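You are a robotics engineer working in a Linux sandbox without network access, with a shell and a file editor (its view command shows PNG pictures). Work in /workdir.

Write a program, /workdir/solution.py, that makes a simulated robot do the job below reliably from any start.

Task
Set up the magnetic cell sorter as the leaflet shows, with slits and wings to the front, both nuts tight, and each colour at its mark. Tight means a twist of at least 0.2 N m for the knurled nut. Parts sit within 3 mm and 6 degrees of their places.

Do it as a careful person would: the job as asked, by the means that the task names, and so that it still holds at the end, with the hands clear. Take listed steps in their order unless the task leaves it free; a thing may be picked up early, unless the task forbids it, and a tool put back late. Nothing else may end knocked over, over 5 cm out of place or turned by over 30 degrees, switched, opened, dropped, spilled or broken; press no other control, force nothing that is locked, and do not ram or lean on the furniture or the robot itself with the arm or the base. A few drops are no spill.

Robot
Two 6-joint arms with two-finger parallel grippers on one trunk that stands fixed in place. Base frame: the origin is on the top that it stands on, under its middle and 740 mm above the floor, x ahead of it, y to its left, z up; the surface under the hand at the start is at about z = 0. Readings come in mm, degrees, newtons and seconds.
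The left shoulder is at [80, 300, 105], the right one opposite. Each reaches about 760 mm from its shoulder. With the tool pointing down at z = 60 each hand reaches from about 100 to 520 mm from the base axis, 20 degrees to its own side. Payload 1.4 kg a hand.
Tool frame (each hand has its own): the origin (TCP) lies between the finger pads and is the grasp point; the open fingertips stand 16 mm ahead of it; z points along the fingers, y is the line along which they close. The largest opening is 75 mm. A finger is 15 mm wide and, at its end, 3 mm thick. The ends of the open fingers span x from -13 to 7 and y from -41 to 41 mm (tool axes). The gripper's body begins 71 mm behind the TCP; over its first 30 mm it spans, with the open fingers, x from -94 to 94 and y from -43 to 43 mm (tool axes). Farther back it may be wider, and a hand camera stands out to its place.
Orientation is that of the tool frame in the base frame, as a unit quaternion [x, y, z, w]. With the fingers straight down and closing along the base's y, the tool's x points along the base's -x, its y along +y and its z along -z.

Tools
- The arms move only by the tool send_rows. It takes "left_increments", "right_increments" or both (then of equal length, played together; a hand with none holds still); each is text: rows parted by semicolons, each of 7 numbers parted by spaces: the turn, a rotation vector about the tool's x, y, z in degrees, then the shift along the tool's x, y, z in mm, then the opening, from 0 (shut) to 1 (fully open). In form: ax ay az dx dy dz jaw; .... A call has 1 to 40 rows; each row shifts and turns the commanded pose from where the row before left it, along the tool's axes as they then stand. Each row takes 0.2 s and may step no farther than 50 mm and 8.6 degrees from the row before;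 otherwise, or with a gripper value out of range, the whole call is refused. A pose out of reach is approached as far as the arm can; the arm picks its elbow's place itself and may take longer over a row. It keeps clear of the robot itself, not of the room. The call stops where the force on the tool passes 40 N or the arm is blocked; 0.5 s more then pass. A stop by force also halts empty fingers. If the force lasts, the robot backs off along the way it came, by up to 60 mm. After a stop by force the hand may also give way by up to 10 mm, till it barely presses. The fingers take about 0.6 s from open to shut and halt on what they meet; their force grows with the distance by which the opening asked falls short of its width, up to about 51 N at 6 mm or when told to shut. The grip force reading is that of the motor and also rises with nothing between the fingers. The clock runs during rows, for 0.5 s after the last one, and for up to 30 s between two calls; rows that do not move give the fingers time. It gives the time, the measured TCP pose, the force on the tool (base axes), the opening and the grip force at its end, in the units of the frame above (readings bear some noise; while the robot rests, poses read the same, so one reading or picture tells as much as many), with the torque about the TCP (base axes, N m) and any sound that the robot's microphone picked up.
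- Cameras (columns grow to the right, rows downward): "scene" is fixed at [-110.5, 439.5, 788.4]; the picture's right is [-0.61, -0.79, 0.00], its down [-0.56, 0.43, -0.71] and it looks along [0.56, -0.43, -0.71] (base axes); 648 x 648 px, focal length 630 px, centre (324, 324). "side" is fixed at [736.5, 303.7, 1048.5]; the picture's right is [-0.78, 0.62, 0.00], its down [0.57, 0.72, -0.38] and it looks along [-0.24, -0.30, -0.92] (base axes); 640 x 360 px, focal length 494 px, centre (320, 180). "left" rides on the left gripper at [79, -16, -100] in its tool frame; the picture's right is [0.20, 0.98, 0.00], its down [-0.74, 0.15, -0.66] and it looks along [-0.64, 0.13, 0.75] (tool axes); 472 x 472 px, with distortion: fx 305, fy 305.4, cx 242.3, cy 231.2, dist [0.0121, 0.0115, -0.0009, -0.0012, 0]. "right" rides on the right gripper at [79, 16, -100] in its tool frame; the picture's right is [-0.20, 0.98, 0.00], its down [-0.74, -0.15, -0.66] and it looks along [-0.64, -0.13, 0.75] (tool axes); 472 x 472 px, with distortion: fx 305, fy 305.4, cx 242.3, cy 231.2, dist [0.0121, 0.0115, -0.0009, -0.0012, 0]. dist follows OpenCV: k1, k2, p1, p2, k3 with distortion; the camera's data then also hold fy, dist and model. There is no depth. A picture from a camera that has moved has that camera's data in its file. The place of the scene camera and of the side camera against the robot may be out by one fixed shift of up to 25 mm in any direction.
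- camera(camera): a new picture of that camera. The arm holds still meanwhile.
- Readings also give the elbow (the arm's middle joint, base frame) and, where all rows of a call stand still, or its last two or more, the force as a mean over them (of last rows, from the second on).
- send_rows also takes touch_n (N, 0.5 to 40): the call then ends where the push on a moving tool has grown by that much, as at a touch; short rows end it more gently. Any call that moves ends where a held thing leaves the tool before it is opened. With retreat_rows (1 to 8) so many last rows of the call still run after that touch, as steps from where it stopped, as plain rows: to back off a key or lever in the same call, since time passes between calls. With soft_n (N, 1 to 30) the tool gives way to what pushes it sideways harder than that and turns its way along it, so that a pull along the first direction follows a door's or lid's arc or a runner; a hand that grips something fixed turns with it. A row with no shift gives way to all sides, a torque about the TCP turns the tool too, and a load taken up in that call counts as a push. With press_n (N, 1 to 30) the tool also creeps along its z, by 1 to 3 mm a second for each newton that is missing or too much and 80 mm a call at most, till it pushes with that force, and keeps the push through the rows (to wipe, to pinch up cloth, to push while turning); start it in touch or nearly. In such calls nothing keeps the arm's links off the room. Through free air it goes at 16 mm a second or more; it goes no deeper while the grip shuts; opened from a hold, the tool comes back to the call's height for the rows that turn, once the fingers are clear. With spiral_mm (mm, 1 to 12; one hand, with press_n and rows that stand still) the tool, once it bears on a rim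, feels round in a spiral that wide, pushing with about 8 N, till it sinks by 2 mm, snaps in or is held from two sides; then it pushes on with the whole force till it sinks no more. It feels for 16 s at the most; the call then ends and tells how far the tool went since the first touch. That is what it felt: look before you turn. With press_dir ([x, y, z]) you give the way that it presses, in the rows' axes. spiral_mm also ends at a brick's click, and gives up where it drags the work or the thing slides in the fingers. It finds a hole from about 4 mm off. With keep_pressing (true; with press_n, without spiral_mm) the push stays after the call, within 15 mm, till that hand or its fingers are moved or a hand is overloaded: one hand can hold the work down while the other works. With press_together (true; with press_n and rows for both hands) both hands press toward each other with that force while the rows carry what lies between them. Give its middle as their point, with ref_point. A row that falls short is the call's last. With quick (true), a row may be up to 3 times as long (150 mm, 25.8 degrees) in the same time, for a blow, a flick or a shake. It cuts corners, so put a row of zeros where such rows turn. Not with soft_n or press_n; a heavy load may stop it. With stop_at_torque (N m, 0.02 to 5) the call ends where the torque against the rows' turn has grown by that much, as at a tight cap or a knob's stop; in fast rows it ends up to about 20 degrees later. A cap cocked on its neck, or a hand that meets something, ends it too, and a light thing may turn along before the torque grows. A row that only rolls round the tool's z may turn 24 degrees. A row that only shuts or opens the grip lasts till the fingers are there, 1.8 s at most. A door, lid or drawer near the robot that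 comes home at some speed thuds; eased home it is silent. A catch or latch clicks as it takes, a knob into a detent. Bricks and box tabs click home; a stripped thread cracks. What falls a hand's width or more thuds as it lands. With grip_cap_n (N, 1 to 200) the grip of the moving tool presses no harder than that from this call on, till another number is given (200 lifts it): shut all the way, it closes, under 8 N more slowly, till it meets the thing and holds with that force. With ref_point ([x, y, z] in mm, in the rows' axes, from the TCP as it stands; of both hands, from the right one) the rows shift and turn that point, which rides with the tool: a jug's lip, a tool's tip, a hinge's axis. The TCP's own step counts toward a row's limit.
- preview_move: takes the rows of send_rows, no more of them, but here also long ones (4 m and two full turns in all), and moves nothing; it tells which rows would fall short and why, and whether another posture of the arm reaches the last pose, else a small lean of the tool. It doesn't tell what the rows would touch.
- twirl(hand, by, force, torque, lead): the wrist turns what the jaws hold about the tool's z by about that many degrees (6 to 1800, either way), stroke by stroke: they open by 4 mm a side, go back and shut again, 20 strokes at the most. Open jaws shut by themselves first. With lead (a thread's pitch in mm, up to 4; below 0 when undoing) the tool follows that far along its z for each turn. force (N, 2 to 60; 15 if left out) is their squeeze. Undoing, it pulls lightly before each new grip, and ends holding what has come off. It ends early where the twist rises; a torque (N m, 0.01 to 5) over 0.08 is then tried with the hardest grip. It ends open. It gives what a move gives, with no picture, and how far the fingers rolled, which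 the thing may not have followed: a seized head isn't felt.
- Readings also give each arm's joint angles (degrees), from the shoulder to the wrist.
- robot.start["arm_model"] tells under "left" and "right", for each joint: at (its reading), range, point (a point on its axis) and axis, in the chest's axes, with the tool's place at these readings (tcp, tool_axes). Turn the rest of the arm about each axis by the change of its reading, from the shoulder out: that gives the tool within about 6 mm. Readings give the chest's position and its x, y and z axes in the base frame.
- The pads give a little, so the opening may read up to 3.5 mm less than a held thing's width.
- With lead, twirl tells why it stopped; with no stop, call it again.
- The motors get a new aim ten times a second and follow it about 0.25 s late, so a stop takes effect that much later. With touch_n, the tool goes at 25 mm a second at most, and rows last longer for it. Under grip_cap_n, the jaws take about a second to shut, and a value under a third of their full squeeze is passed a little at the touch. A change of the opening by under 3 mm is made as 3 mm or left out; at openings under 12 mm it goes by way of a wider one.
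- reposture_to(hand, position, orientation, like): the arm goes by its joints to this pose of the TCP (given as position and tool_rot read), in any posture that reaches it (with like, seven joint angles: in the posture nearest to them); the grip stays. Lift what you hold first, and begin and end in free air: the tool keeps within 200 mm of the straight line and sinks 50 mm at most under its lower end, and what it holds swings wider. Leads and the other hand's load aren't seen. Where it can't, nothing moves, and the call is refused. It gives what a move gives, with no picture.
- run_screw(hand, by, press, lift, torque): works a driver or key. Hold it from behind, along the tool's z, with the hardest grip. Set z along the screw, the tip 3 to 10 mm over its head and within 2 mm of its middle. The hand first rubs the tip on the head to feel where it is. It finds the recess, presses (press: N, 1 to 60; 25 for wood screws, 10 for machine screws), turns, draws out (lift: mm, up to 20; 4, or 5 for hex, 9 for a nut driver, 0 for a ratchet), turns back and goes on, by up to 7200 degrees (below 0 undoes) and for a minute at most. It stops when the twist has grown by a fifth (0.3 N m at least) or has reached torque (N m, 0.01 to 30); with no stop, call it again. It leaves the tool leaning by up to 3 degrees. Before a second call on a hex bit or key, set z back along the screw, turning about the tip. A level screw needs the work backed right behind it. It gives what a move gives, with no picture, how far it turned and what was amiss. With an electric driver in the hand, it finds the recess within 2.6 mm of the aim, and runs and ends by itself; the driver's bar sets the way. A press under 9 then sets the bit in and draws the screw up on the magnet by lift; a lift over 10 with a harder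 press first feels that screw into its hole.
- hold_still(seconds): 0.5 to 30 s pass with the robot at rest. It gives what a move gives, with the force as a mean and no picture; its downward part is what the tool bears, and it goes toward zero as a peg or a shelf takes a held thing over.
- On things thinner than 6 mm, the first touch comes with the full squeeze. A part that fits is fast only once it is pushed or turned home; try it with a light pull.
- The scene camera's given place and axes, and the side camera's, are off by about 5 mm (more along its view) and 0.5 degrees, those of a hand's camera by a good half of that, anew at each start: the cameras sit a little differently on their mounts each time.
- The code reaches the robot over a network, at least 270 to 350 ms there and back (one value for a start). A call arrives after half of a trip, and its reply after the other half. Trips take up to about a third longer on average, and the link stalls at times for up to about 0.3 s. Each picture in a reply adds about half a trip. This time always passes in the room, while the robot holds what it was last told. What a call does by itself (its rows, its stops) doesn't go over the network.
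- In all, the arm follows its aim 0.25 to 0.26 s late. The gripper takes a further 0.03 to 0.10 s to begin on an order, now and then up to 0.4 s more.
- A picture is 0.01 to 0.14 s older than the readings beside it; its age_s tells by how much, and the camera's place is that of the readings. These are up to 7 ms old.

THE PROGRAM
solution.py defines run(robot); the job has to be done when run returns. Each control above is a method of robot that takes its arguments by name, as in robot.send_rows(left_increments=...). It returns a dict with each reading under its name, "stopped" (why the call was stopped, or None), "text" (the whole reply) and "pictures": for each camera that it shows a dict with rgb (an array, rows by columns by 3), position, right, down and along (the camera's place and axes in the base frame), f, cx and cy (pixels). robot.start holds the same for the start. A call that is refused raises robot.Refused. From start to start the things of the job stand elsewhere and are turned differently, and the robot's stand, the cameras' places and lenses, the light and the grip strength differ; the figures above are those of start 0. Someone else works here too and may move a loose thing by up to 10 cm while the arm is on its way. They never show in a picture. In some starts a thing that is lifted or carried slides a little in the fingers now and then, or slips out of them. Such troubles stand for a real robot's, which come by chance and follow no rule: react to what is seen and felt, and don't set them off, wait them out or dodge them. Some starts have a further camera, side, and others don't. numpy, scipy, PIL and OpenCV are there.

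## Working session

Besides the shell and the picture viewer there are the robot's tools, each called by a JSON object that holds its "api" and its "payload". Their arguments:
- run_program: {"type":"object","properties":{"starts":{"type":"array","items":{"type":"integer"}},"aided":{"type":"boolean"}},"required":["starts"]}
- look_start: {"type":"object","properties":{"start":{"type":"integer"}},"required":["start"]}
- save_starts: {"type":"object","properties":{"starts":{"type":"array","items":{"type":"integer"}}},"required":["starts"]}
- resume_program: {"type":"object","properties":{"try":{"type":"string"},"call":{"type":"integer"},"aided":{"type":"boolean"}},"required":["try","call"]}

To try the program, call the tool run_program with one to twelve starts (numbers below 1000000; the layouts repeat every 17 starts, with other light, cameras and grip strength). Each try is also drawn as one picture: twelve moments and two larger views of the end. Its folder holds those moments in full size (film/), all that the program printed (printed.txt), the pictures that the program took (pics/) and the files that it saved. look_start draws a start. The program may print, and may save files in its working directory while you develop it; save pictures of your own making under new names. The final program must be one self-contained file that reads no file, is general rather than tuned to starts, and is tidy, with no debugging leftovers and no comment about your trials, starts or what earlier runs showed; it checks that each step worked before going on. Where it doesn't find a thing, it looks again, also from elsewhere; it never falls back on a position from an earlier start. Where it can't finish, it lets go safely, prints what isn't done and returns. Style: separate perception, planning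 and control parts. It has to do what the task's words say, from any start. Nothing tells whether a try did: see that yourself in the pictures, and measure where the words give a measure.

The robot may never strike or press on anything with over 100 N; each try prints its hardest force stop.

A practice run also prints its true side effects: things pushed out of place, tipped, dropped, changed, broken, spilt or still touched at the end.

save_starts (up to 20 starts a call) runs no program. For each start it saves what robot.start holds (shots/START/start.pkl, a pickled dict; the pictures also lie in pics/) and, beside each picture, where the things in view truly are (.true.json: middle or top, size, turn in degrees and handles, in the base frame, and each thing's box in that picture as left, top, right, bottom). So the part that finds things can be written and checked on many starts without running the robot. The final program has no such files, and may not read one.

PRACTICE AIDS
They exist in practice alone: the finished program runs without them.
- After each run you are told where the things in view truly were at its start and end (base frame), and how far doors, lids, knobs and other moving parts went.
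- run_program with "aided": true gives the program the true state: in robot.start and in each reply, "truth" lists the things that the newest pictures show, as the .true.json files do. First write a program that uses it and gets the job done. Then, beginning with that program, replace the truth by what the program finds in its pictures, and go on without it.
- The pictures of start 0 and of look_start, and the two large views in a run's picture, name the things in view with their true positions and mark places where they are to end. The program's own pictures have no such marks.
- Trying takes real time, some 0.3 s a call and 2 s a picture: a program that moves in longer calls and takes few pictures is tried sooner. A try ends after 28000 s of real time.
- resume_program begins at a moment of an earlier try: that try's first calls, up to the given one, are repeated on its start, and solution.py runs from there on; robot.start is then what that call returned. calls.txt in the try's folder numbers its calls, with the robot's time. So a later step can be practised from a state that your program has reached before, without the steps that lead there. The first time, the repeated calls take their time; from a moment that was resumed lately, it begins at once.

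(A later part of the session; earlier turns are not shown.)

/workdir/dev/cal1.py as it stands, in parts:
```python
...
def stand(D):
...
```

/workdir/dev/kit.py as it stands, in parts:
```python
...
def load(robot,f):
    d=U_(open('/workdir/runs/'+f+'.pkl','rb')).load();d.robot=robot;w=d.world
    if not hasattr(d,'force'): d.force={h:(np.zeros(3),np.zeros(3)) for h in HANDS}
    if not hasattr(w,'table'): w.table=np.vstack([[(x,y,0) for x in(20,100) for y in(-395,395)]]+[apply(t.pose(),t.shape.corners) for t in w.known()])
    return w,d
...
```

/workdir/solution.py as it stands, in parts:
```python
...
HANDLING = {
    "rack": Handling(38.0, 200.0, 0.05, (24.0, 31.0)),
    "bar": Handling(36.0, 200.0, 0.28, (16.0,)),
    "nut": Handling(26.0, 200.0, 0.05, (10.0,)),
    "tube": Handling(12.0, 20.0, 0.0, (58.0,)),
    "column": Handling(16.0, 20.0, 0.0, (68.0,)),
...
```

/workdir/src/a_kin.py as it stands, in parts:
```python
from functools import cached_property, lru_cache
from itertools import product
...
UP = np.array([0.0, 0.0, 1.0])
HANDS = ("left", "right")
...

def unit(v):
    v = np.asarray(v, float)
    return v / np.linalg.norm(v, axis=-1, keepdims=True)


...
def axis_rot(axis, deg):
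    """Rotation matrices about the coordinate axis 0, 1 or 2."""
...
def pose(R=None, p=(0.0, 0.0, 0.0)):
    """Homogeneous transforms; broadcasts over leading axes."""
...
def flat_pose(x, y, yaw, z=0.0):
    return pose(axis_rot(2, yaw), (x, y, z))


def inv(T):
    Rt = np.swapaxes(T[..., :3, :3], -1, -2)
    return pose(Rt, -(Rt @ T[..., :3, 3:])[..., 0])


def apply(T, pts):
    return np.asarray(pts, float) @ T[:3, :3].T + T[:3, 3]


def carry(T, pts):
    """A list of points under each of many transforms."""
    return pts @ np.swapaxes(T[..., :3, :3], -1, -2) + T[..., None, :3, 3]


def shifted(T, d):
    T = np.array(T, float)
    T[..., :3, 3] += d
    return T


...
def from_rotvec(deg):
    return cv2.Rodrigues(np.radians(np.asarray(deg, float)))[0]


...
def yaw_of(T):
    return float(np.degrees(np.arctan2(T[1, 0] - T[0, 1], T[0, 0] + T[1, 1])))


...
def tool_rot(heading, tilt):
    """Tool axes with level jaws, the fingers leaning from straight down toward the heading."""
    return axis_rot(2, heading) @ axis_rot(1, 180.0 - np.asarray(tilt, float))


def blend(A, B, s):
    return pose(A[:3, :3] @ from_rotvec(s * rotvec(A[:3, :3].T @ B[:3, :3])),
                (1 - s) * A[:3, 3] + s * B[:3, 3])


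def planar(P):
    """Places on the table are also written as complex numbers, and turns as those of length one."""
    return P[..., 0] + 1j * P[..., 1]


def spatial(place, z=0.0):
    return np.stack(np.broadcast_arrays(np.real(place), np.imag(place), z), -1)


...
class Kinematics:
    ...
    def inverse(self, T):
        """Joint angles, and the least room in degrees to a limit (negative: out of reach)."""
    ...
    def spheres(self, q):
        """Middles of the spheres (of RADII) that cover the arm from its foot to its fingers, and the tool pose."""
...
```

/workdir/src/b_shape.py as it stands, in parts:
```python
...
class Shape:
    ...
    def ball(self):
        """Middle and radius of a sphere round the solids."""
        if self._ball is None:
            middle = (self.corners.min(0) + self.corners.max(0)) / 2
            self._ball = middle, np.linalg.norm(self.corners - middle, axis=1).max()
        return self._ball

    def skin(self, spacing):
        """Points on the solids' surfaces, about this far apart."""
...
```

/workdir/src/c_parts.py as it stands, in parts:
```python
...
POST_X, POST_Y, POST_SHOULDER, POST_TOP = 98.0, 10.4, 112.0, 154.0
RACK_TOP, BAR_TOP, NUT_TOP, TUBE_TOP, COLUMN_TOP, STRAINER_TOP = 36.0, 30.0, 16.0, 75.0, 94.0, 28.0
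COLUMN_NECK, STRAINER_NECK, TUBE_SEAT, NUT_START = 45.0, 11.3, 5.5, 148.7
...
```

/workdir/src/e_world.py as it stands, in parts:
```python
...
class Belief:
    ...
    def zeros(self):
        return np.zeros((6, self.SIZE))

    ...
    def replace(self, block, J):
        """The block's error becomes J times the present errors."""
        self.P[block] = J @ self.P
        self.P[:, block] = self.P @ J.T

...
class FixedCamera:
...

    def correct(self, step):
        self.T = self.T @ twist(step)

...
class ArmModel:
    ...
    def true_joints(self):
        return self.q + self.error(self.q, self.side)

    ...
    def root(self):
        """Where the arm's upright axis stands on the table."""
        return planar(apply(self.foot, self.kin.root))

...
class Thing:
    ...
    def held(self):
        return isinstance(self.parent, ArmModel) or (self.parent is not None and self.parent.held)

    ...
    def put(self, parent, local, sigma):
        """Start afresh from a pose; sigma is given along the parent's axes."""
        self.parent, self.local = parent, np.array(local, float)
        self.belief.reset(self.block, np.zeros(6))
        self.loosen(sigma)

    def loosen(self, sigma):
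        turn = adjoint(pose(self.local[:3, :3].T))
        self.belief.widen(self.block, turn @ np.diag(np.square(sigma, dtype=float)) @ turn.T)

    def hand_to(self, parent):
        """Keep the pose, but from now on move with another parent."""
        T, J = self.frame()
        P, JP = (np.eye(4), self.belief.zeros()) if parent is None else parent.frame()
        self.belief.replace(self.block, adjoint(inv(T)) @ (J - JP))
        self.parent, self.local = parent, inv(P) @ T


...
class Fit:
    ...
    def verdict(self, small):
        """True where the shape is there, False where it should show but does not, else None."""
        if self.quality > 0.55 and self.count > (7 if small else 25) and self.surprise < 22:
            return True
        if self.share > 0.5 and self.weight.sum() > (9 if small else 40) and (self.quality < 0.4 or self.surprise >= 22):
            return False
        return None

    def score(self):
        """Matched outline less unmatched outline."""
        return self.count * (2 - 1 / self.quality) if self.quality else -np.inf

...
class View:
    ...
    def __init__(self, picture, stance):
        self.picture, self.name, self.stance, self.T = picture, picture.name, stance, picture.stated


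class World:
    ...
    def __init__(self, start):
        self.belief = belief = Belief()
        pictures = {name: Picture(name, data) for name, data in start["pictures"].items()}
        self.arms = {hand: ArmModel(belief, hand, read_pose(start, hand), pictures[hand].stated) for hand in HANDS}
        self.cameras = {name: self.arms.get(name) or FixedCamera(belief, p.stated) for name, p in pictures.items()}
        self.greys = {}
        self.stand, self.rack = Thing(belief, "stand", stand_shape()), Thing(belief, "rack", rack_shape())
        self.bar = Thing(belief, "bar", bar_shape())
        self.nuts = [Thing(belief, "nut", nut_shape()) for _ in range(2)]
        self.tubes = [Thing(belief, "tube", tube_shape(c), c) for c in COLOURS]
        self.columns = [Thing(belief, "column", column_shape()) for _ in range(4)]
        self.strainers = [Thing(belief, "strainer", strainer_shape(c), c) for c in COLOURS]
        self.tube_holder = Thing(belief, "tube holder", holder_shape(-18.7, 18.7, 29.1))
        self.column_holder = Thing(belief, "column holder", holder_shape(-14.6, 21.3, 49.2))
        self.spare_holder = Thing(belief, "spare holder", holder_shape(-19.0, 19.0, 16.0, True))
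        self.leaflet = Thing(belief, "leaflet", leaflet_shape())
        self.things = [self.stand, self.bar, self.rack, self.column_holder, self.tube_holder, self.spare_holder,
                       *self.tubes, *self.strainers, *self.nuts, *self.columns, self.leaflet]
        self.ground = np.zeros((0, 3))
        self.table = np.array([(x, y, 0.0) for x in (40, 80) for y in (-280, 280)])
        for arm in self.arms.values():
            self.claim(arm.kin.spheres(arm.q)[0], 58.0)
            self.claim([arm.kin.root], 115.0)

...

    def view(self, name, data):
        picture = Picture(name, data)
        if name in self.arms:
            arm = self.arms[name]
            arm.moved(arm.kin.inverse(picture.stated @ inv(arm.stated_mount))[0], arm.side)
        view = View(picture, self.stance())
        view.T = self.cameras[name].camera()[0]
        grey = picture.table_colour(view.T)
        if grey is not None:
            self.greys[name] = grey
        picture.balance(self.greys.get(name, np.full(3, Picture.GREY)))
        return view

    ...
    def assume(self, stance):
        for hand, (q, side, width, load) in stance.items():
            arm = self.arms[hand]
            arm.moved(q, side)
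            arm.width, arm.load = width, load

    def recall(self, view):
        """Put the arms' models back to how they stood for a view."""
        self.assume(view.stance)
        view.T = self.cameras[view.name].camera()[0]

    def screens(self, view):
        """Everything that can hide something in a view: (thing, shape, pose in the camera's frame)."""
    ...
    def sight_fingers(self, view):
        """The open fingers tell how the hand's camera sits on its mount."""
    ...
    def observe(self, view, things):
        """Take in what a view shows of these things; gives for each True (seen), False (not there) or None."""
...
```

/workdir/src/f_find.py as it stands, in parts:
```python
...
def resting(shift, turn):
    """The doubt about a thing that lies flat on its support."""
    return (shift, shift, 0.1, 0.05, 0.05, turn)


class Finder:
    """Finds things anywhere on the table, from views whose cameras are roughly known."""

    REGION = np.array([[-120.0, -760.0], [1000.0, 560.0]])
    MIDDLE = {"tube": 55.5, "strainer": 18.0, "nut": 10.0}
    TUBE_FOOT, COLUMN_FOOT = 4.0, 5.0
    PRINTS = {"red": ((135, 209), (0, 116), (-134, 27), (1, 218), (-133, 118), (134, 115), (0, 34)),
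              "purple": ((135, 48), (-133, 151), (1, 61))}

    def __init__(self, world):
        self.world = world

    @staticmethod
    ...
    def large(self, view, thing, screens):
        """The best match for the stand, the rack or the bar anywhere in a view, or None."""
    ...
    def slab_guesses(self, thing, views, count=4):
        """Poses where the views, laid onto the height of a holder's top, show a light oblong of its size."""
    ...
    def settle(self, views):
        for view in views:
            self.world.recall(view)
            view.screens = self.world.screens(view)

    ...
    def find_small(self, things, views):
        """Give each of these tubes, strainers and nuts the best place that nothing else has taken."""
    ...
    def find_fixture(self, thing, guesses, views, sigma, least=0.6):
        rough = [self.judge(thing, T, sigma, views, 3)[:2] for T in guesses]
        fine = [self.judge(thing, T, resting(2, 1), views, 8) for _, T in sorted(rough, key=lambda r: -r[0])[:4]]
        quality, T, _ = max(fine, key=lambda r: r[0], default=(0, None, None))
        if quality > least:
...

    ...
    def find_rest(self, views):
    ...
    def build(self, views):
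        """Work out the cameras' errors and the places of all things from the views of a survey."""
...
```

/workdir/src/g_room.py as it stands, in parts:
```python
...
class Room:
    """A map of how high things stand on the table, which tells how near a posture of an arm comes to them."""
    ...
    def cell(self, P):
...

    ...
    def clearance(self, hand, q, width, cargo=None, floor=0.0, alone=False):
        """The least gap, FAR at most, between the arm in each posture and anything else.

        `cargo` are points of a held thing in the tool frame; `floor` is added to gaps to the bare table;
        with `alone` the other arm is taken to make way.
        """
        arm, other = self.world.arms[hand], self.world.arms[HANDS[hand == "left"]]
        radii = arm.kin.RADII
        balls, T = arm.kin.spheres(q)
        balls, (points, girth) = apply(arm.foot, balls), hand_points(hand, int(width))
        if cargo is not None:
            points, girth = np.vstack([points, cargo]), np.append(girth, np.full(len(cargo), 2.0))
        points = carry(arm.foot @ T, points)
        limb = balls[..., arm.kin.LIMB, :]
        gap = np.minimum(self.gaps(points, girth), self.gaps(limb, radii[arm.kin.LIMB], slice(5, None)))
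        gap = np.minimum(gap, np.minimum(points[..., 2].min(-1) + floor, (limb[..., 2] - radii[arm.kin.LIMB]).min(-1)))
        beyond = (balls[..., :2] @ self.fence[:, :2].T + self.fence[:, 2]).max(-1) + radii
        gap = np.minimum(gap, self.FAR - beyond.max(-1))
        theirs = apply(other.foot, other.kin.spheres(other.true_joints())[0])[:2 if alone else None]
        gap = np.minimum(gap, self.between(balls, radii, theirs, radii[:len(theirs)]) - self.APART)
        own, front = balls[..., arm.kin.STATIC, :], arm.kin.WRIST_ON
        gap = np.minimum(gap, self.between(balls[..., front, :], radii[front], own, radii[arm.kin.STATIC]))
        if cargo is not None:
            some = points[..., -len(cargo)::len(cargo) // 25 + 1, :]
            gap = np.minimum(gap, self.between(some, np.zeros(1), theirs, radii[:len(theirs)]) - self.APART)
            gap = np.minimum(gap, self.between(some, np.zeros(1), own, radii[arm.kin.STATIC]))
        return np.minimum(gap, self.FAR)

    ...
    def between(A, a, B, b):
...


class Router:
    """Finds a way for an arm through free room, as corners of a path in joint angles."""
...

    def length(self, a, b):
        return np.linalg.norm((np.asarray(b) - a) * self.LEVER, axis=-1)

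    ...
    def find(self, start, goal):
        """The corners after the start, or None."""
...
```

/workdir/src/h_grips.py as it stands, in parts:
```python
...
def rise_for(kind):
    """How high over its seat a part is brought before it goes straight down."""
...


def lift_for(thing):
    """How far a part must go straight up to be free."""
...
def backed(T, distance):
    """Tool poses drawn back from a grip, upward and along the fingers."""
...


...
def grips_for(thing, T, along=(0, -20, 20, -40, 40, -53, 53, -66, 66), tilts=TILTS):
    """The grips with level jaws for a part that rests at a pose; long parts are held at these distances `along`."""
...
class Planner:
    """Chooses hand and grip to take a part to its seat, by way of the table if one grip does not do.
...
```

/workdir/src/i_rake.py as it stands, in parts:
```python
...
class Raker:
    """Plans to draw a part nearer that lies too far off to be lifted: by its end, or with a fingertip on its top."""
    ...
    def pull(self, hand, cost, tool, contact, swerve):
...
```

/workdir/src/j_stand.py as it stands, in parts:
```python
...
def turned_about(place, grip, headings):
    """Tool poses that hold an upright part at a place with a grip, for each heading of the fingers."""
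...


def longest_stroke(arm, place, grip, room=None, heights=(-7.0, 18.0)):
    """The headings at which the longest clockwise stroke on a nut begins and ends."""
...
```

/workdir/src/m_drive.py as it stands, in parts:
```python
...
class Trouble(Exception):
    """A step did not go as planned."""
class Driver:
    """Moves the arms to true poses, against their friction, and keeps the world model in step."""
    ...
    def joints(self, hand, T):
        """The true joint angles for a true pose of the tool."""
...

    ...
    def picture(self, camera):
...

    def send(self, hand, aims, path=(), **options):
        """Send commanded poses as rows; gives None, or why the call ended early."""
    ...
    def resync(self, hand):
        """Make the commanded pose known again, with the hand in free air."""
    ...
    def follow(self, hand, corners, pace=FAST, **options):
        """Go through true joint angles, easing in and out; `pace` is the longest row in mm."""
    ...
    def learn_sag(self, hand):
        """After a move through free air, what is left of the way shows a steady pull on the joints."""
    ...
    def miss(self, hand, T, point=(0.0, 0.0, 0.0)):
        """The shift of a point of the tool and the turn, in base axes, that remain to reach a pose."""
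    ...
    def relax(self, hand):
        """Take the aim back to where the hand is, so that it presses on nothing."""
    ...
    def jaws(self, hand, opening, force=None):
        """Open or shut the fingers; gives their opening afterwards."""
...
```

```bash
cd /workdir; cat > src/k_vantage.py <<'EOF'


# ------------------------------------------- planning: where to look and to wait

RESTS = np.array([(swing, *bend, 90.0, 0.0) for swing in range(-90, 46, 15)
                  for bend in ((-15, 80, 85), (-20, 60, 85), (-35, 75, 85))])
SWEEP = np.array([(-70, -5, 77, 83, 51, 87), (-40, -5, 77, 83, 51, 87), (0, -20, 90, 85, 55, 87), (20, 20, 50, 85, 51, 87),
                  (45, -5, 77, 83, 51, 87), (30, -15, 80, 85, 90, 0), (45, -5, 77, 83, 129, -87),
                  (80, -15, 90, 85, 129, -87)], float)
OUTLOOKS = np.array(list(product(range(-75, 76, 15), range(-30, 61, 10), range(-90, 91, 30))), float)


def other_than(hand):
    return HANDS[hand == "left"]


def apart(world, hand, postures, others):
    """For each posture of the other arm, its least distance from this arm in any of some postures."""
    arm, other = world.arms[hand], world.arms[other_than(hand)]
    mine = apply(arm.foot, arm.kin.spheres(postures)[0])
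    theirs = apply(other.foot, other.kin.spheres(others)[0])
    return Room.between(theirs, other.kin.RADII, mine.reshape(-1, 3), np.tile(arm.kin.RADII, len(mine)))


def waiting_postures(world, room, hand, theirs, cargo=None):
    """Where an arm can wait while the other one takes some postures, best first."""
    arm = world.arms[hand]
    gap, distance = room.clearance(hand, RESTS, arm.width, cargo, alone=True), apart(world, other_than(hand), theirs, RESTS)
    cost = (np.abs(RESTS[:, 0] + 15.0) / 60.0 + np.abs(RESTS - arm.q).max(1) / 150.0 + np.abs(RESTS[:, 1] + 15.0) / 30.0
            + 0.3 * (Room.FAR - gap) + 0.05 * np.maximum(110.0 - distance, 0.0))
    return RESTS[np.argsort(cost)[:4]]


def vantage(world, room, hand, point, distance, used=(), beside=15.0):
    """(cost, posture, direction) from which a hand's camera sees a point, unlike the directions used; or None.

    What stands within `beside` of the point is taken to be the thing that is looked at.
    """
    arm = world.arms[hand]
    swerve, tilt, roll = OUTLOOKS.T
    R = np.tile(tool_rot(np.angle(planar(point) - arm.root(), deg=True) + swerve, tilt) @ axis_rot(2, roll), (3, 1, 1))
    far = distance * np.repeat([1.0, 1.3, 1.7], len(tilt))
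    ray = R @ unit((-0.3, 0.0, 0.95))
    q, slack = arm.kin.inverse(inv(arm.foot) @ pose(R, point - far[:, None] * ray - R @ arm.mount[:3, 3]))
    sight = point - np.linspace(beside, distance, 40)[:, None] * ray[:, None]
    hidden = (room.height[room.cell(sight)] > sight[..., 2]).any(1)
    alike = np.max([ray @ direction for direction in used] or [np.zeros(len(ray))], 0)
    cost = (2.0 * far / distance + Router.length(arm.q, q) / 700.0 + 5.0 * hidden + 12.0 * np.maximum(alike - 0.75, 0.0)
            + 3.0 * np.maximum(ray[:, 2] + 0.6, 0.0) + np.where(slack > 5.0, 0.0, np.inf))
    order = np.argsort(cost)[:min(np.isfinite(cost).sum(), 150)]
    if len(order):
        free = order[room.clearance(hand, q[order], 75.0, alone=True) > 19.0]
        if len(free):
            return cost[free[0]], q[free[0]], ray[free[0]]
    return None


def best_stroke(world, nut):
    """(hand, grip, first heading, last heading) of the longest stroke on a nut that sits on its post."""
    room, place = Room(world, [world.bar, nut]), apply(world.stand.pose(), (*nut.local[:2, 3], NUT_START))
    grips, found = grips_for(nut, np.eye(4)), []
    for hand, arm in world.arms.items():
        for grip, cost in zip(*grips):
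            first, last = longest_stroke(arm, place, grip, room)
            found.append((min(first - last, 140.0) - 20.0 * cost, (hand, grip, first, last)))
    return max(found, key=lambda option: option[0])[1]
EOF
python - <<'EOF'
import re
p='/workdir/src/g_room.py';s=open(p).read()
s=s.replace('''    def length(self, a, b):
        return np.linalg.norm((np.asarray(b) - a) * self.LEVER, axis=-1)''','''    @classmethod
    def length(cls, a, b):
        return np.linalg.norm((np.asarray(b) - a) * cls.LEVER, axis=-1)''')
s=s.replace('self.world.arms[HANDS[hand == "left"]]','self.world.arms[other_than(hand)]')
open(p,'w').write(s)
p='/workdir/src/k_vantage.py';s=open(p).read()
s=s.replace('''def other_than(hand):
    return HANDS[hand == "left"]


''','')
open(p,'w').write(s)
p='/workdir/src/a_kin.py';s=open(p).read()
s=s.replace('''def unit(v):''','''def other_than(hand):
    return HANDS[hand == "left"]


def unit(v):''')
open(p,'w').write(s)
p='/workdir/src/e_world.py';s=open(p).read()
s=s.replace('''    def view(self, name, data):
        picture''','''    def held_by(self, hand):
        return next((t for t in self.things if t.parent is self.arms[hand]), None)

    def view(self, name, data):
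        picture''')
s=s.replace('''    def correct(self, step):
        if self.known and step.any():''','''    def lineage(self):
        """The things that it rests on, from the table up, and itself."""
        return (self.parent.lineage() if isinstance(self.parent, Thing) else []) + [self]

    def middle(self):
        return apply(self.pose(), self.shape.ball()[0])

    def correct(self, step):
        if self.known and step.any():''')
open(p,'w').write(s)
EOF
cat > src/n_move.py <<'EOF'


class Mover:
    """Takes the arms through free room, keeps them out of each other's way, and notices what goes amiss."""

    def __init__(self, drive):
        self.drive, self.world = drive, drive.world

    def cargo(self, hand):
        thing = self.world.held_by(hand)
        return None if thing is None else apply(thing.local, thing.shape.skin(12.0))

    def emptied(self, hand):
        """Whether the fingers have lost what they held."""
        thing = self.world.held_by(hand)
        return thing is not None and self.world.arms[hand].width < 0.5 * HANDLING[thing.kind].width

    def check(self, hand, stop=None):
        if stop:
            raise Trouble(stop)
        if self.emptied(hand):
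            raise Trouble("the part has left the fingers")

    def line(self, hand, poses, pace=Driver.SLOW):
        self.check(hand, self.drive.line(hand, poses, pace))

    def travel(self, hand, q):
        """Go to true joint angles if there is a way."""
        drive, arm = self.drive, self.world.arms[hand]
        if drive.lost[hand]:
            drive.resync(hand)
        router = Router(Room(self.world), hand, max(arm.width, drive.opening[hand]), self.cargo(hand))
        way = router.find(arm.true_joints(), q)
        if way is not None:
            self.check(hand, drive.follow(hand, way))
            drive.learn_sag(hand)
        return way is not None

    def wait(self, hand, theirs, distance=60.0):
        """Have an arm wait at least this far from some postures of the other one, if it can."""
        arm = self.world.arms[hand]
        here = arm.true_joints()
        if np.abs(RESTS - here).max(1).min() < 4.0 and apart(self.world, other_than(hand), theirs, here) > distance:
            return True
        for q in waiting_postures(self.world, Room(self.world), hand, theirs, self.cargo(hand)):
            if np.abs(q - here).max() < 4.0 or self.travel(hand, q):
                return True
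        return False

    def rest(self, hand):
        return self.wait(hand, self.world.arms[other_than(hand)].true_joints()[None], 0.0)

    def go(self, hand, q, then=()):
        """Go to true joint angles, with the other arm clear of these and of the tool poses that follow."""
        arm = self.world.arms[hand]
        if arm.kin.room(q) < -1.0:
            raise Trouble("the place is out of reach")
        postures = np.array([*np.linspace(arm.true_joints(), q, 5), *(self.drive.joints(hand, T) for T in then)])
        if not self.wait(other_than(hand), postures):
            self.rest(hand)
            self.wait(other_than(hand), postures)
        if not self.travel(hand, q) and not (self.wait(other_than(hand), postures, 150.0) and self.travel(hand, q)):
            raise Trouble("there is no free way")

    def approach(self, hand, poses):
        """Go to the first of the tool poses that a piece of work needs."""
        self.go(hand, self.drive.joints(hand, poses[0]), poses[1:])

    def withdraw(self, hand, without=()):
        """Back the hand off in the direction with the most room."""
        arm, T = self.world.arms[hand], self.world.arms[hand].pose()
        ends = [backed(T, 55.0), shifted(T, 50.0 * UP), T @ pose(p=(0, 0, -55.0)), backed(T, 35.0), shifted(T, 30.0 * UP),
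                T @ pose(p=(0, 0, -30.0))]
        q = self.drive.joints(hand, np.array([[blend(T, end, s) for s in (0.3, 0.6, 1.0)] for end in ends]))
        gap = Room(self.world, without).clearance(hand, q, arm.width, self.cargo(hand))
        merit = np.minimum(gap, 3.0 * arm.kin.room(q)).sum(1) - (0, 1, 2, 8, 8, 9)
        return self.drive.line(hand, [ends[merit.argmax()]])


class Scout:
    """Takes pictures, from where they are needed, and finds things again that are not where they were."""

    def __init__(self, mover):
        self.mover, self.drive, self.world = mover, mover.drive, mover.world
        self.finder = Finder(self.world)
        self.fixed = [name for name in self.world.cameras if name not in HANDS]
        self.sweeps = {hand: SWEEP[SWEEP[:, 0] > arm.q[0] - 35.0] for hand, arm in self.world.arms.items()}

    def survey(self):
        """Raise both arms and sweep their cameras over the table."""
        world, drive = self.world, self.drive
        views, homes = [world.view(name, data) for name, data in drive.reply["pictures"].items()], {}
        for hand, arm in world.arms.items():
            homes[hand] = RESTS[np.abs(RESTS - (arm.q[0], -15, 80, 85, 90, 0)).sum(1).argmin()]
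            self.mover.check(hand, drive.follow(hand, [arm.true_joints() - (0, 25, 0, 0, 0, 0), homes[hand]]))
            drive.resync(hand)
        views += [drive.picture(name) for name in self.fixed]
        for hand in HANDS:
            for q in self.sweeps[hand]:
                self.mover.check(hand, drive.follow(hand, [q]))
                drive.learn_sag(hand)
                views.append(drive.picture(hand))
            self.mover.check(hand, drive.follow(hand, [homes[hand]]))
        with world.meanwhile():
            self.finder.build(views)
        return views

    def look(self, camera):
        """Take a picture and check all things against it."""
        view = self.drive.picture(camera)
        self.world.recall(view)
        self.world.sight_fingers(view)
        view.verdict = self.world.observe(view, self.world.things)
        for thing, seen in view.verdict.items():
            if seen is not None:
                thing.misses = 0 if seen else thing.misses + 1
        return view

    def round_about(self, point, distance, count, beside=15.0):
        """Views of a point from the cameras of the empty hands, each from a new direction."""
        used = []
        for _ in range(count):
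            room = Room(self.world)
            options = [(vantage(self.world, room, hand, point, distance, used, beside), hand)
                       for hand in HANDS if self.world.held_by(hand) is None]
            options = [(*option, hand) for option, hand in options if option]
            if options:
                _, q, direction, hand = min(options, key=lambda option: option[0])
                used.append(direction)
                yield from self.look_from(hand, q)

    def look_from(self, hand, q):
        self.drive.opening[hand] = 75.0
        idle = other_than(hand)
        if self.world.held_by(idle) is None:
            self.mover.wait(idle, np.linspace(self.world.arms[hand].true_joints(), q, 5))
        if Room(self.world).clearance(hand, q, 75.0) > 10.0 and self.mover.travel(hand, q):
            yield self.look(hand)

    def tour(self, point):
        """Batches of views: round a point first, then of the whole table."""
        if point is not None:
            yield [self.look(name) for name in self.fixed] + list(self.round_about(point, 230.0, 2))
            yield list(self.round_about(point, 170.0, 3))
        for hand in HANDS:
            if self.world.held_by(hand) is None:
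                views = [view for q in self.sweeps[hand] for view in self.look_from(hand, q)]
                self.mover.rest(hand)
                yield views + [self.look(name) for name in self.fixed]

    def confirm(self, thing, view=None):
        """Whether a thing is where it is believed to be; where the views do not tell, it is taken to be."""
        votes = [] if view is None else [view.verdict.get(thing)]
        views = self.round_about(thing.middle(), 150.0 if thing.small else 220.0, 4, thing.shape.ball()[1])
        while votes.count(True) <= votes.count(False) < 3:
            view = next(views, None)
            if view is None:
                break
            votes.append(view.verdict.get(thing))
        return votes.count(True) >= votes.count(False)

    def locate(self, thing, near=None):
        """Find a thing, round the point where it was and else anywhere."""
        views = []
        for batch in self.tour(thing.middle() if near is None and thing.known else near):
            views += batch
            with self.world.meanwhile():
                if all(self.finder.find_again(link, views) for link in thing.lineage()):
                    return True
        return False
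EOF
python - <<'EOF'
p='/workdir/src/e_world.py';s=open(p).read()
s=s.replace('''    def recall(self, view):''','''    @contextmanager
    def meanwhile(self):
        """For work on earlier views; afterwards the arms' models stand as the arms do."""
        stance = self.stance()
        yield
        self.assume(stance)

    def recall(self, view):''')
s=s.replace('''        self.picture, self.name, self.stance, self.T = picture, picture.name, stance, picture.stated
''','''        self.picture, self.name, self.stance, self.T = picture, picture.name, stance, picture.stated
        self.verdict, self.screens = {}, []
''')
open(p,'w').write(s)
p='/workdir/src/a_kin.py';s=open(p).read()
s=s.replace('from functools import','from contextlib import contextmanager\nfrom functools import')
open(p,'w').write(s)
EOF
python - <<'EOF'
import pickle
for s in (13,0):
    S=pickle.load(open(f'/workdir/shots/{s}/start.pkl','rb'));print(s,S['left_joint angles'],S['right_joint angles'],list(S['pictures']))
import glob
for f in sorted(glob.glob('/workdir/shots/*/start.pkl')):
    S=pickle.load(open(f,'rb'));print(f.split('/')[-2],S['left_joint angles'][0],S['right_joint angles'][0],end=' | ')
EOF
```

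```text
13 [0.4, 25.1, 0.0, 75.8, 79.5, 89.4, 0.7] [-62.1, 21.9, 0.0, 80.1, 77.5, 90.7, -61.7] ['scene', 'right', 'left', 'side']
0 [0.5, 25.1, 0.0, 74.9, 80.7, 89.5, 0.6] [0.4, 25.3, 0.0, 73.6, 82.7, 89.3, 0.6] ['scene', 'right', 'left', 'side']
0 0.5 0.4 | 1 0.5 0.5 | 10 0.5 0.5 | 11 0.5 0.5 | 12 0.5 0.5 | 13 0.4 -62.1 | 14 0.5 0.5 | 15 0.5 11.8 | 16 0.5 11.8 | 2 0.6 0.5 | 3 0.5 0.5 | 4 0.5 0.5 | 5 0.4 0.5 | 6 0.5 0.5 | 7 0.5 11.8 | 8 0.6 0.4 | 9 0.5 0.5 | 
```

```bash
cd /workdir; cat >> src/f_find.py <<'EOF'

    # -- things that have moved

    def votes(self, thing, views):
        """In how many more of the views a thing shows at its believed place than is missed there."""
        verdicts = []
        for view in views:
            self.world.recall(view)
            verdicts.append(self.world.fit(view, thing, self.world.screens(view)).verdict(thing.small))
        return verdicts.count(True) - verdicts.count(False)

    def find_large(self, thing, views):
        found = []
        for view in views:
            self.world.recall(view)
            fit = self.large(view, thing, view.screens)
            found += [(fit.score(), view.T @ fit.A, fit.shape)] if fit else []
        if found:
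            _, T, thing.shape = max(found, key=lambda r: r[0])
            thing.put(None, flat_pose(*T[:2, 3], yaw_of(T)), resting(4, 2))

    def find_holder(self, holder, views):
        """Find a holder that has been pushed; it is taken to have turned by less than a right angle."""
        before, middle = holder.local, holder.shape.ball()[0]
        guesses = [T for T in self.slab_guesses(holder, views, 8) if np.linalg.norm(T[:3, 3] - before[:3, 3]) < 130.0]
        guesses = [T if T[:3, 0] @ before[:3, 0] > 0 else T @ flat_pose(0, 2 * middle[1], 180) for T in guesses]
        self.find_fixture(holder, guesses, views, resting(3, 2))

    def seek(self, thing, views):
        """Search the views for a thing; gives whether it was found. If not, the belief stays as it was."""
        world, parent, local = self.world, thing.parent, thing.local
        before = thing.pose() if thing.known else None
        self.settle(views)
        if thing.kind in ("stand", "rack", "bar"):
            self.find_large(thing, views)
        elif before is None and thing.kind not in ("strainer", "nut"):
            self.find_rest(views)
        elif thing.kind in self.MIDDLE:
            self.find_small([thing], views)
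        elif thing.kind.endswith("holder"):
            self.find_holder(thing, views)
        if thing.known and thing.local is not local:
            for view in views:
                world.observe(view, [thing])
            if self.votes(thing, views) > 0:
                if parent is not None and np.abs(thing.pose()[:3, 2:] - before[:3, 2:]).max() < 3.0:
                    thing.put(parent, local, resting(0.7, 0.5))
                thing.seated, thing.misses = thing.seated and thing.parent is not None, 0
                return True
        if local is None:
            thing.local = None
        else:
            thing.put(parent, local, resting(1.0, 0.5))
        return False
EOF
python - <<'EOF'
p='/workdir/src/n_move.py';s=open(p).read()
s=s.replace('''                if all(self.finder.find_again(link, views) for link in thing.lineage()):
                    return True
''','''                for support in thing.lineage()[:-1]:
                    if self.finder.votes(support, views) < 0:
                        self.finder.seek(support, views)
                if (thing.known and self.finder.votes(thing, views) > 0) or self.finder.seek(thing, views):
                    thing.misses = 0
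                    return True
''')
open(p,'w').write(s)
EOF
cat > src/o_handle.py <<'EOF'


# ------------------------------------------------------- control: handling parts

class Handler:
    """Picks parts up, lays them down, lowers them into their seats, and slides things along the table."""

    IN_HAND, SLID = (0.9, 0.3, 0.9, 0.4, 1.5, 0.4), (3.0, 0.2, 3.0, 0.3, 5.0, 0.3)
    SEATED = (0.4, 0.4, 0.3, 0.3, 0.3, 0.5)
    OFFSETS = (0.0, 0.0, 1.5, -1.5, 1.3j, -1.3j, 3.0, -3.0)
    NO_FORCE = (np.zeros(3), np.zeros(3))

    def __init__(self, scout):
        self.scout, self.mover, self.drive, self.world = scout, scout.mover, scout.drive, scout.world

    def expect(self, hand, thing):
        """Look at a thing that the hand is about to touch."""
        if self.scout.look(hand).verdict.get(thing) is False:
            raise Missed(thing)

    def shut(self, hand, width, force):
        """Shut the fingers on something of this width."""
        for _ in range(3):
            found = self.drive.jaws(hand, 0.0, force)
            if found < width + 1.0:
                break
        if not -4.5 < found - width < 3.0:
            raise Trouble(f"the fingers met {found:.0f} mm in place of {width:.0f} mm")

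    def grasp(self, hand, thing, grip, width, force, then=(), start=None):
        """Look at a thing from close by, and grip it; `then` are the tool poses that will follow."""
        start = start or (lambda T, distance: backed(T, distance))
        self.drive.opening[hand] = width + 20.0
        tool = thing.pose() @ grip
        self.mover.approach(hand, [start(tool, Planner.HOVER), tool, *then])
        self.expect(hand, thing)
        tool = thing.pose() @ grip
        self.mover.line(hand, [start(tool, 15.0), tool])
        self.drive.settle(hand, tool, tries=3)
        if np.linalg.norm(self.drive.miss(hand, tool)[:3]) > 5.0:
            raise Trouble("the hand has met something on its way to the grip")
        self.shut(hand, width, force)

    def pick(self, hand, thing, grip):
        """Grip a part and lift it free; the fingers have set it straight between them."""
        arm, handling, lift = self.world.arms[hand], HANDLING[thing.kind], lift_for(thing)
        self.grasp(hand, thing, grip, handling.width, handling.force, [shifted(thing.pose() @ grip, lift * UP)])
        thing.origin = thing.parent, thing.local
        thing.hand_to(arm)
        L, point = thing.local, apply(inv(thing.local), (0.0, 0.0, 5.0))
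        point *= (0, 0, 1) if thing.small else (1, 0, 1)
        axis = L[:3, 2] if thing.small else L[:3, 1]
        R = from_rotvec(np.degrees(np.cross(axis, unit(axis * ((1, 0, 1) if thing.small else (0, 1, 0)))))) @ L[:3, :3]
        thing.put(arm, pose(R, apply(L, point) * (1, 0, 1) - R @ point), self.IN_HAND)
        thing.seated, arm.load = False, handling.mass
        self.drive.force[hand] = 9.81 * handling.mass * UP, apply(thing.local, thing.shape.ball()[0])
        self.drive.relax(hand)
        self.mover.line(hand, [shifted(arm.pose(), lift * UP)])

    def inspect(self, hand, thing, support=None):
        """Measure how a part lies in the fingers, where it may have slid, and where its support is."""
        view = self.scout.look(hand)
        if not view.verdict.get(thing):
            thing.loosen(self.SLID)
            self.world.observe(view, [thing])
        for link in support.lineage()[:1] if support else ():
            if view.verdict.get(link) is False:
                raise Missed(link)

    def unload(self, hand):
        self.drive.force[hand], self.world.arms[hand].load = self.NO_FORCE, 0.0
        self.drive.relax(hand)

    def release(self, hand, thing, support, local, sigma):
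        """Let go of a part that rests at a pose on a support, back off and look at it."""
        self.unload(hand)
        thing.put(support, local, sigma)
        self.drive.jaws(hand, HANDLING[thing.kind].width + 10.0)
        self.mover.check(hand, self.mover.withdraw(hand, [thing]))
        return self.scout.look(hand)

    def lay(self, hand, thing, place):
        """Set the held part down on the table."""
        def tool(z):
            return shifted(place, z * UP) @ inv(thing.local)

        self.mover.approach(hand, [tool(Planner.LIFT), tool(0.0)])
        self.inspect(hand, thing)
        self.mover.line(hand, [tool(5.0)])
        self.drive.settle(hand, tool(5.0), thing.local[:3, 3], across=3.0, tries=3)
        self.mover.line(hand, [tool(-2.0)], Driver.CREEP)
        rest = shifted(place, (thing.pose() - place)[:3, 3] * (1, 1, 0))
        view = self.release(hand, thing, None, rest, resting(2.5, 2.0) if place[2, 2] > 0.7 else (3, 3, 0.5, 2, 2, 5))
        if not self.scout.confirm(thing, view):
            raise Missed(thing)

    def lower(self, hand, thing, place, depth):
        """Aim the held part just over the mouth of its place and lower it; False where it bears on something."""
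        handling, above = HANDLING[thing.kind], depth + 3.5
        tools = {z: shifted(place, z * UP) @ inv(thing.local) for z in (above, *np.arange(above - 9.0, 2.0, -10.0), -1.0)}
        for z, tool in tools.items():
            self.mover.line(hand, [tool], Driver.SLOW if z == above else 3.0 if z > above - 12.0 else 6.0)
            if z == above:
                self.drive.settle(hand, tool, thing.local[:3, 3], handling.across, 1.2, handling.turn, 8)
                continue
            corners = thing.shape.corners
            if (apply(thing.pose(), corners) - apply(tool @ thing.local, corners))[:, 2].max() > (3.5 if z > 0 else 4.8):
                return False
        return True

    def aims(self, hand, thing, support, seat, rise):
        """Poses at which to try the held part, each after a fresh look from above the seat."""
        arm = self.world.arms[hand]
        for attempt, offset in enumerate(self.OFFSETS):
            hover = shifted(support.pose() @ seat, rise * UP) @ inv(thing.local)
            if attempt == 0:
                self.mover.approach(hand, [hover, shifted(hover, -rise * UP)])
            else:
                self.mover.line(hand, [shifted(arm.pose(), (hover - arm.pose())[2, 3] * UP), hover])
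                thing.loosen(0.5 * np.array(self.IN_HAND))
            self.drive.settle(hand, hover, across=3.0, height=3.0, tries=2)
            self.inspect(hand, thing, support)
            ahead = planar(np.cross(UP, hover[:3, 1]))
            yield shifted(support.pose() @ seat, spatial(offset * ahead))

    def insert(self, hand, thing, support, seat, turn, depth):
        """Put the held part, turned by one of its symmetries, into a seat on a support."""
        for place in self.aims(hand, thing, support, seat @ turn, depth + 12.0):
            if self.lower(hand, thing, place, depth):
                return self.release(hand, thing, support, seat, self.SEATED)
        self.mover.line(hand, [shifted(self.world.arms[hand].pose(), (depth + 12.0) * UP)])
        raise Trouble(f"the {thing.name} does not go in")

    def drag(self, hand, tools):
        """Take the hand, and what it has hold of, along the table, making up for how far it trails."""
        self.mover.line(hand, tools[1:], 10.0)
        for _ in range(3):
            rest = self.drive.miss(hand, tools[-1])[:3] * (1, 1, 0)
            if np.linalg.norm(rest) > 6.0:
                aim = self.drive.aim[hand]
                self.mover.check(hand, self.drive.send(hand, [shifted(aim, s * rest) for s in (0.25, 0.5, 0.75, 1.0)]))

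    def tow(self, tow):
        """Pull the stand along by a post."""
        hand, stand, arm = tow.hand, self.world.stand, self.world.arms[tow.hand]
        grips = inv(tow.track[0]) @ tow.tools
        self.grasp(hand, stand, grips[0], 14.0, 200.0, tow.tools, lambda T, distance: T @ pose(p=(0, 0, -distance)))
        track = stand.pose() @ inv(tow.track[0]) @ tow.track
        try:
            self.drag(hand, stand.pose() @ grips)
        finally:
            self.unload(hand)
            posts = carry(track, spatial(np.array([tow.post])))[:, 0]
            k = np.linalg.norm((posts - arm.pose()[:3, 3])[:, :2], axis=1).argmin()
            stand.put(None, shifted(track[k], (arm.pose()[:3, 3] - posts[k]) * (1, 1, 0)), resting(12.0, 7.0))
        self.drive.jaws(hand, 45.0)
        self.mover.line(hand, [arm.pose() @ pose(p=(0, 0, -Planner.HOVER))])

    def rake(self, thing, pull):
        """Draw a far part nearer along the table."""
        hand, arm = pull.hand, self.world.arms[pull.hand]
        if pull.gripped:
            grips, handling = inv(pull.track[0]) @ pull.tools, HANDLING[thing.kind]
            self.grasp(hand, thing, grips[0], handling.width, handling.force, pull.tools)
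            self.drag(hand, thing.pose() @ grips)
            self.unload(hand)
            self.drive.jaws(hand, handling.width + 14.0)
        else:
            self.drive.opening[hand] = 0.0
            self.mover.approach(hand, [shifted(pull.tools[0], Raker.HOVER * UP), *pull.tools])
            self.expect(hand, thing)
            self.mover.line(hand, [shifted(pull.tools[0], 4.0 * UP)])
            self.drive.settle(hand, shifted(pull.tools[0], 4.0 * UP), across=2.0, height=2.5, turn=3.0, tries=3)
            self.drive.force[hand] = -(2.0 + 10.0 * HANDLING[thing.kind].mass) * UP, np.array([0.0, 0.0, 15.0])
            self.mover.line(hand, pull.tools[:1], Driver.CREEP)
            self.mover.line(hand, pull.tools[1:], 10.0)
            self.unload(hand)
        thing.put(None, pull.track[-1], resting(12.0, 7.0))
        self.mover.line(hand, [shifted(arm.pose(), 45.0 * UP)])


class Tightener:
    """Starts the nuts on their posts, runs them down stroke by stroke and tightens them."""

    PITCH, HOME, TORQUE, LEAST_TORQUE = 1.25, POST_SHOULDER + BAR_TOP, 0.55, 0.36

    def __init__(self, handler):
        self.handler, self.scout, self.mover = handler, handler.scout, handler.mover
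        self.drive, self.world = handler.drive, handler.world

    def swing(self, hand, place, grip, first, last, pace=Driver.FAST):
        headings = np.linspace(first, last, 2 + int(abs(last - first) / 11.0))[1:]
        self.mover.line(hand, turned_about(place, grip, headings), pace)

    def start(self, hand, nut, seat):
        """Set the held nut on its post and turn it, under a light push, till it has sunk onto the thread."""
        world, drive, arm = self.world, self.drive, self.world.arms[hand]
        top = apply(world.stand.pose(), seat[:3, 3])
        first, last = longest_stroke(arm, top, inv(nut.local), Room(world, [world.bar]))
        if first - last < 15.0:
            raise Trouble("there is no room to turn the nut")
        turned = inv(world.stand.pose()) @ turned_about(top, inv(nut.local), first) @ nut.local
        for place in self.handler.aims(hand, nut, world.stand, turned, rise_for("nut")):
            grip, point, top = inv(nut.local), nut.local[:3, 3], place[:3, 3]
            over = turned_about(top + (POST_TOP + 3.0 - NUT_START) * UP, grip, first)
            self.mover.line(hand, [over])
            drive.settle(hand, over, point, 0.5, 1.2, 1.0, 8)
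            self.mover.line(hand, [turned_about(top - UP, grip, first)], 3.0)
            carrying, drive.force[hand] = drive.force[hand], (-2.0 * UP, point)
            for ends in ((first, last), (last, first), (first, last)):
                self.swing(hand, top - UP, grip, *ends, 30.0)
                if ends[1] == last and nut.pose()[2, 3] < top[2] + 2.1:
                    return self.handler.release(hand, nut, world.stand, seat, (0.2, 0.2, 1.0, 0.5, 0.5, 0.1))
            drive.force[hand] = carrying
        self.mover.line(hand, [shifted(arm.pose(), rise_for("nut") * UP)])
        raise Trouble("the nut does not go onto its post")

    def torque(self, hand):
        return self.drive.reply[hand + "_torque"][2]

    def wrench(self, hand, place, grip, first, last):
        """Turn in small steps till the twist is high enough; gives whether it has become so."""
        torques = [0.0]
        for heading in np.arange(first - 7.0, last, -7.0):
            self.mover.line(hand, [turned_about(place, grip, heading)], 20.0)
            torques.append(self.torque(hand))
            if np.mean(torques[-2:]) > self.TORQUE or (len(torques) > 6 and min(torques[-6:]) > self.LEAST_TORQUE):
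                return True
        return False

    def tighten(self, nut):
        """Run a started nut down and tighten it."""
        world, drive, width = self.world, self.drive, HANDLING["nut"].width
        hand, grip, first, last = best_stroke(world, nut)
        point, heights, tight = inv(grip)[:3, 3], [], False
        per_turn = int(np.ceil(360.0 / max(first - last, 10.0)))
        drive.opening[hand] = width + 12.0
        stroke = turned_about(nut.pose()[:3, 3], grip, np.linspace(first, last, 5))
        self.mover.approach(hand, [shifted(stroke[0], 25.0 * UP), *stroke])
        self.handler.expect(hand, nut)
        while not tight and len(heights) < 10 * per_turn:
            place = apply(world.stand.pose(), (*nut.origin_on_post, max(nut.local[2, 3], self.HOME)))
            if heights:
                self.swing(hand, place, grip, last, first)
            else:
                self.mover.line(hand, [turned_about(place, grip, first)])
            drive.settle(hand, turned_about(place, grip, first), point, 1.0, 1.2, 2.0, 4)
            heights.append(nut.local[2, 3])
            snug = heights[-1] < self.HOME + 0.5 or (len(heights) > per_turn and heights[-1 - per_turn] - heights[-1] < 0.35)
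            self.handler.shut(hand, width, 200.0 if snug else 20.0)
            drive.force[hand] = -(1.5 if heights[-1] > NUT_START - 1.5 else 0.0) * UP, point
            if snug:
                tight = self.wrench(hand, place, grip, first, last)
            else:
                self.swing(hand, place - 0.4 * UP, grip, first, last)
            self.handler.unload(hand)
            drive.jaws(hand, width + 12.0)
            nut.loosen((0, 0, 0.6, 0, 0, 0))
            self.scout.look(hand)
        self.mover.check(hand, self.mover.withdraw(hand, [nut]))
        if not tight or nut.local[2, 3] > self.HOME + 2.5:
            raise Trouble("the nut does not run down")
EOF
```

```text
(no output)
```

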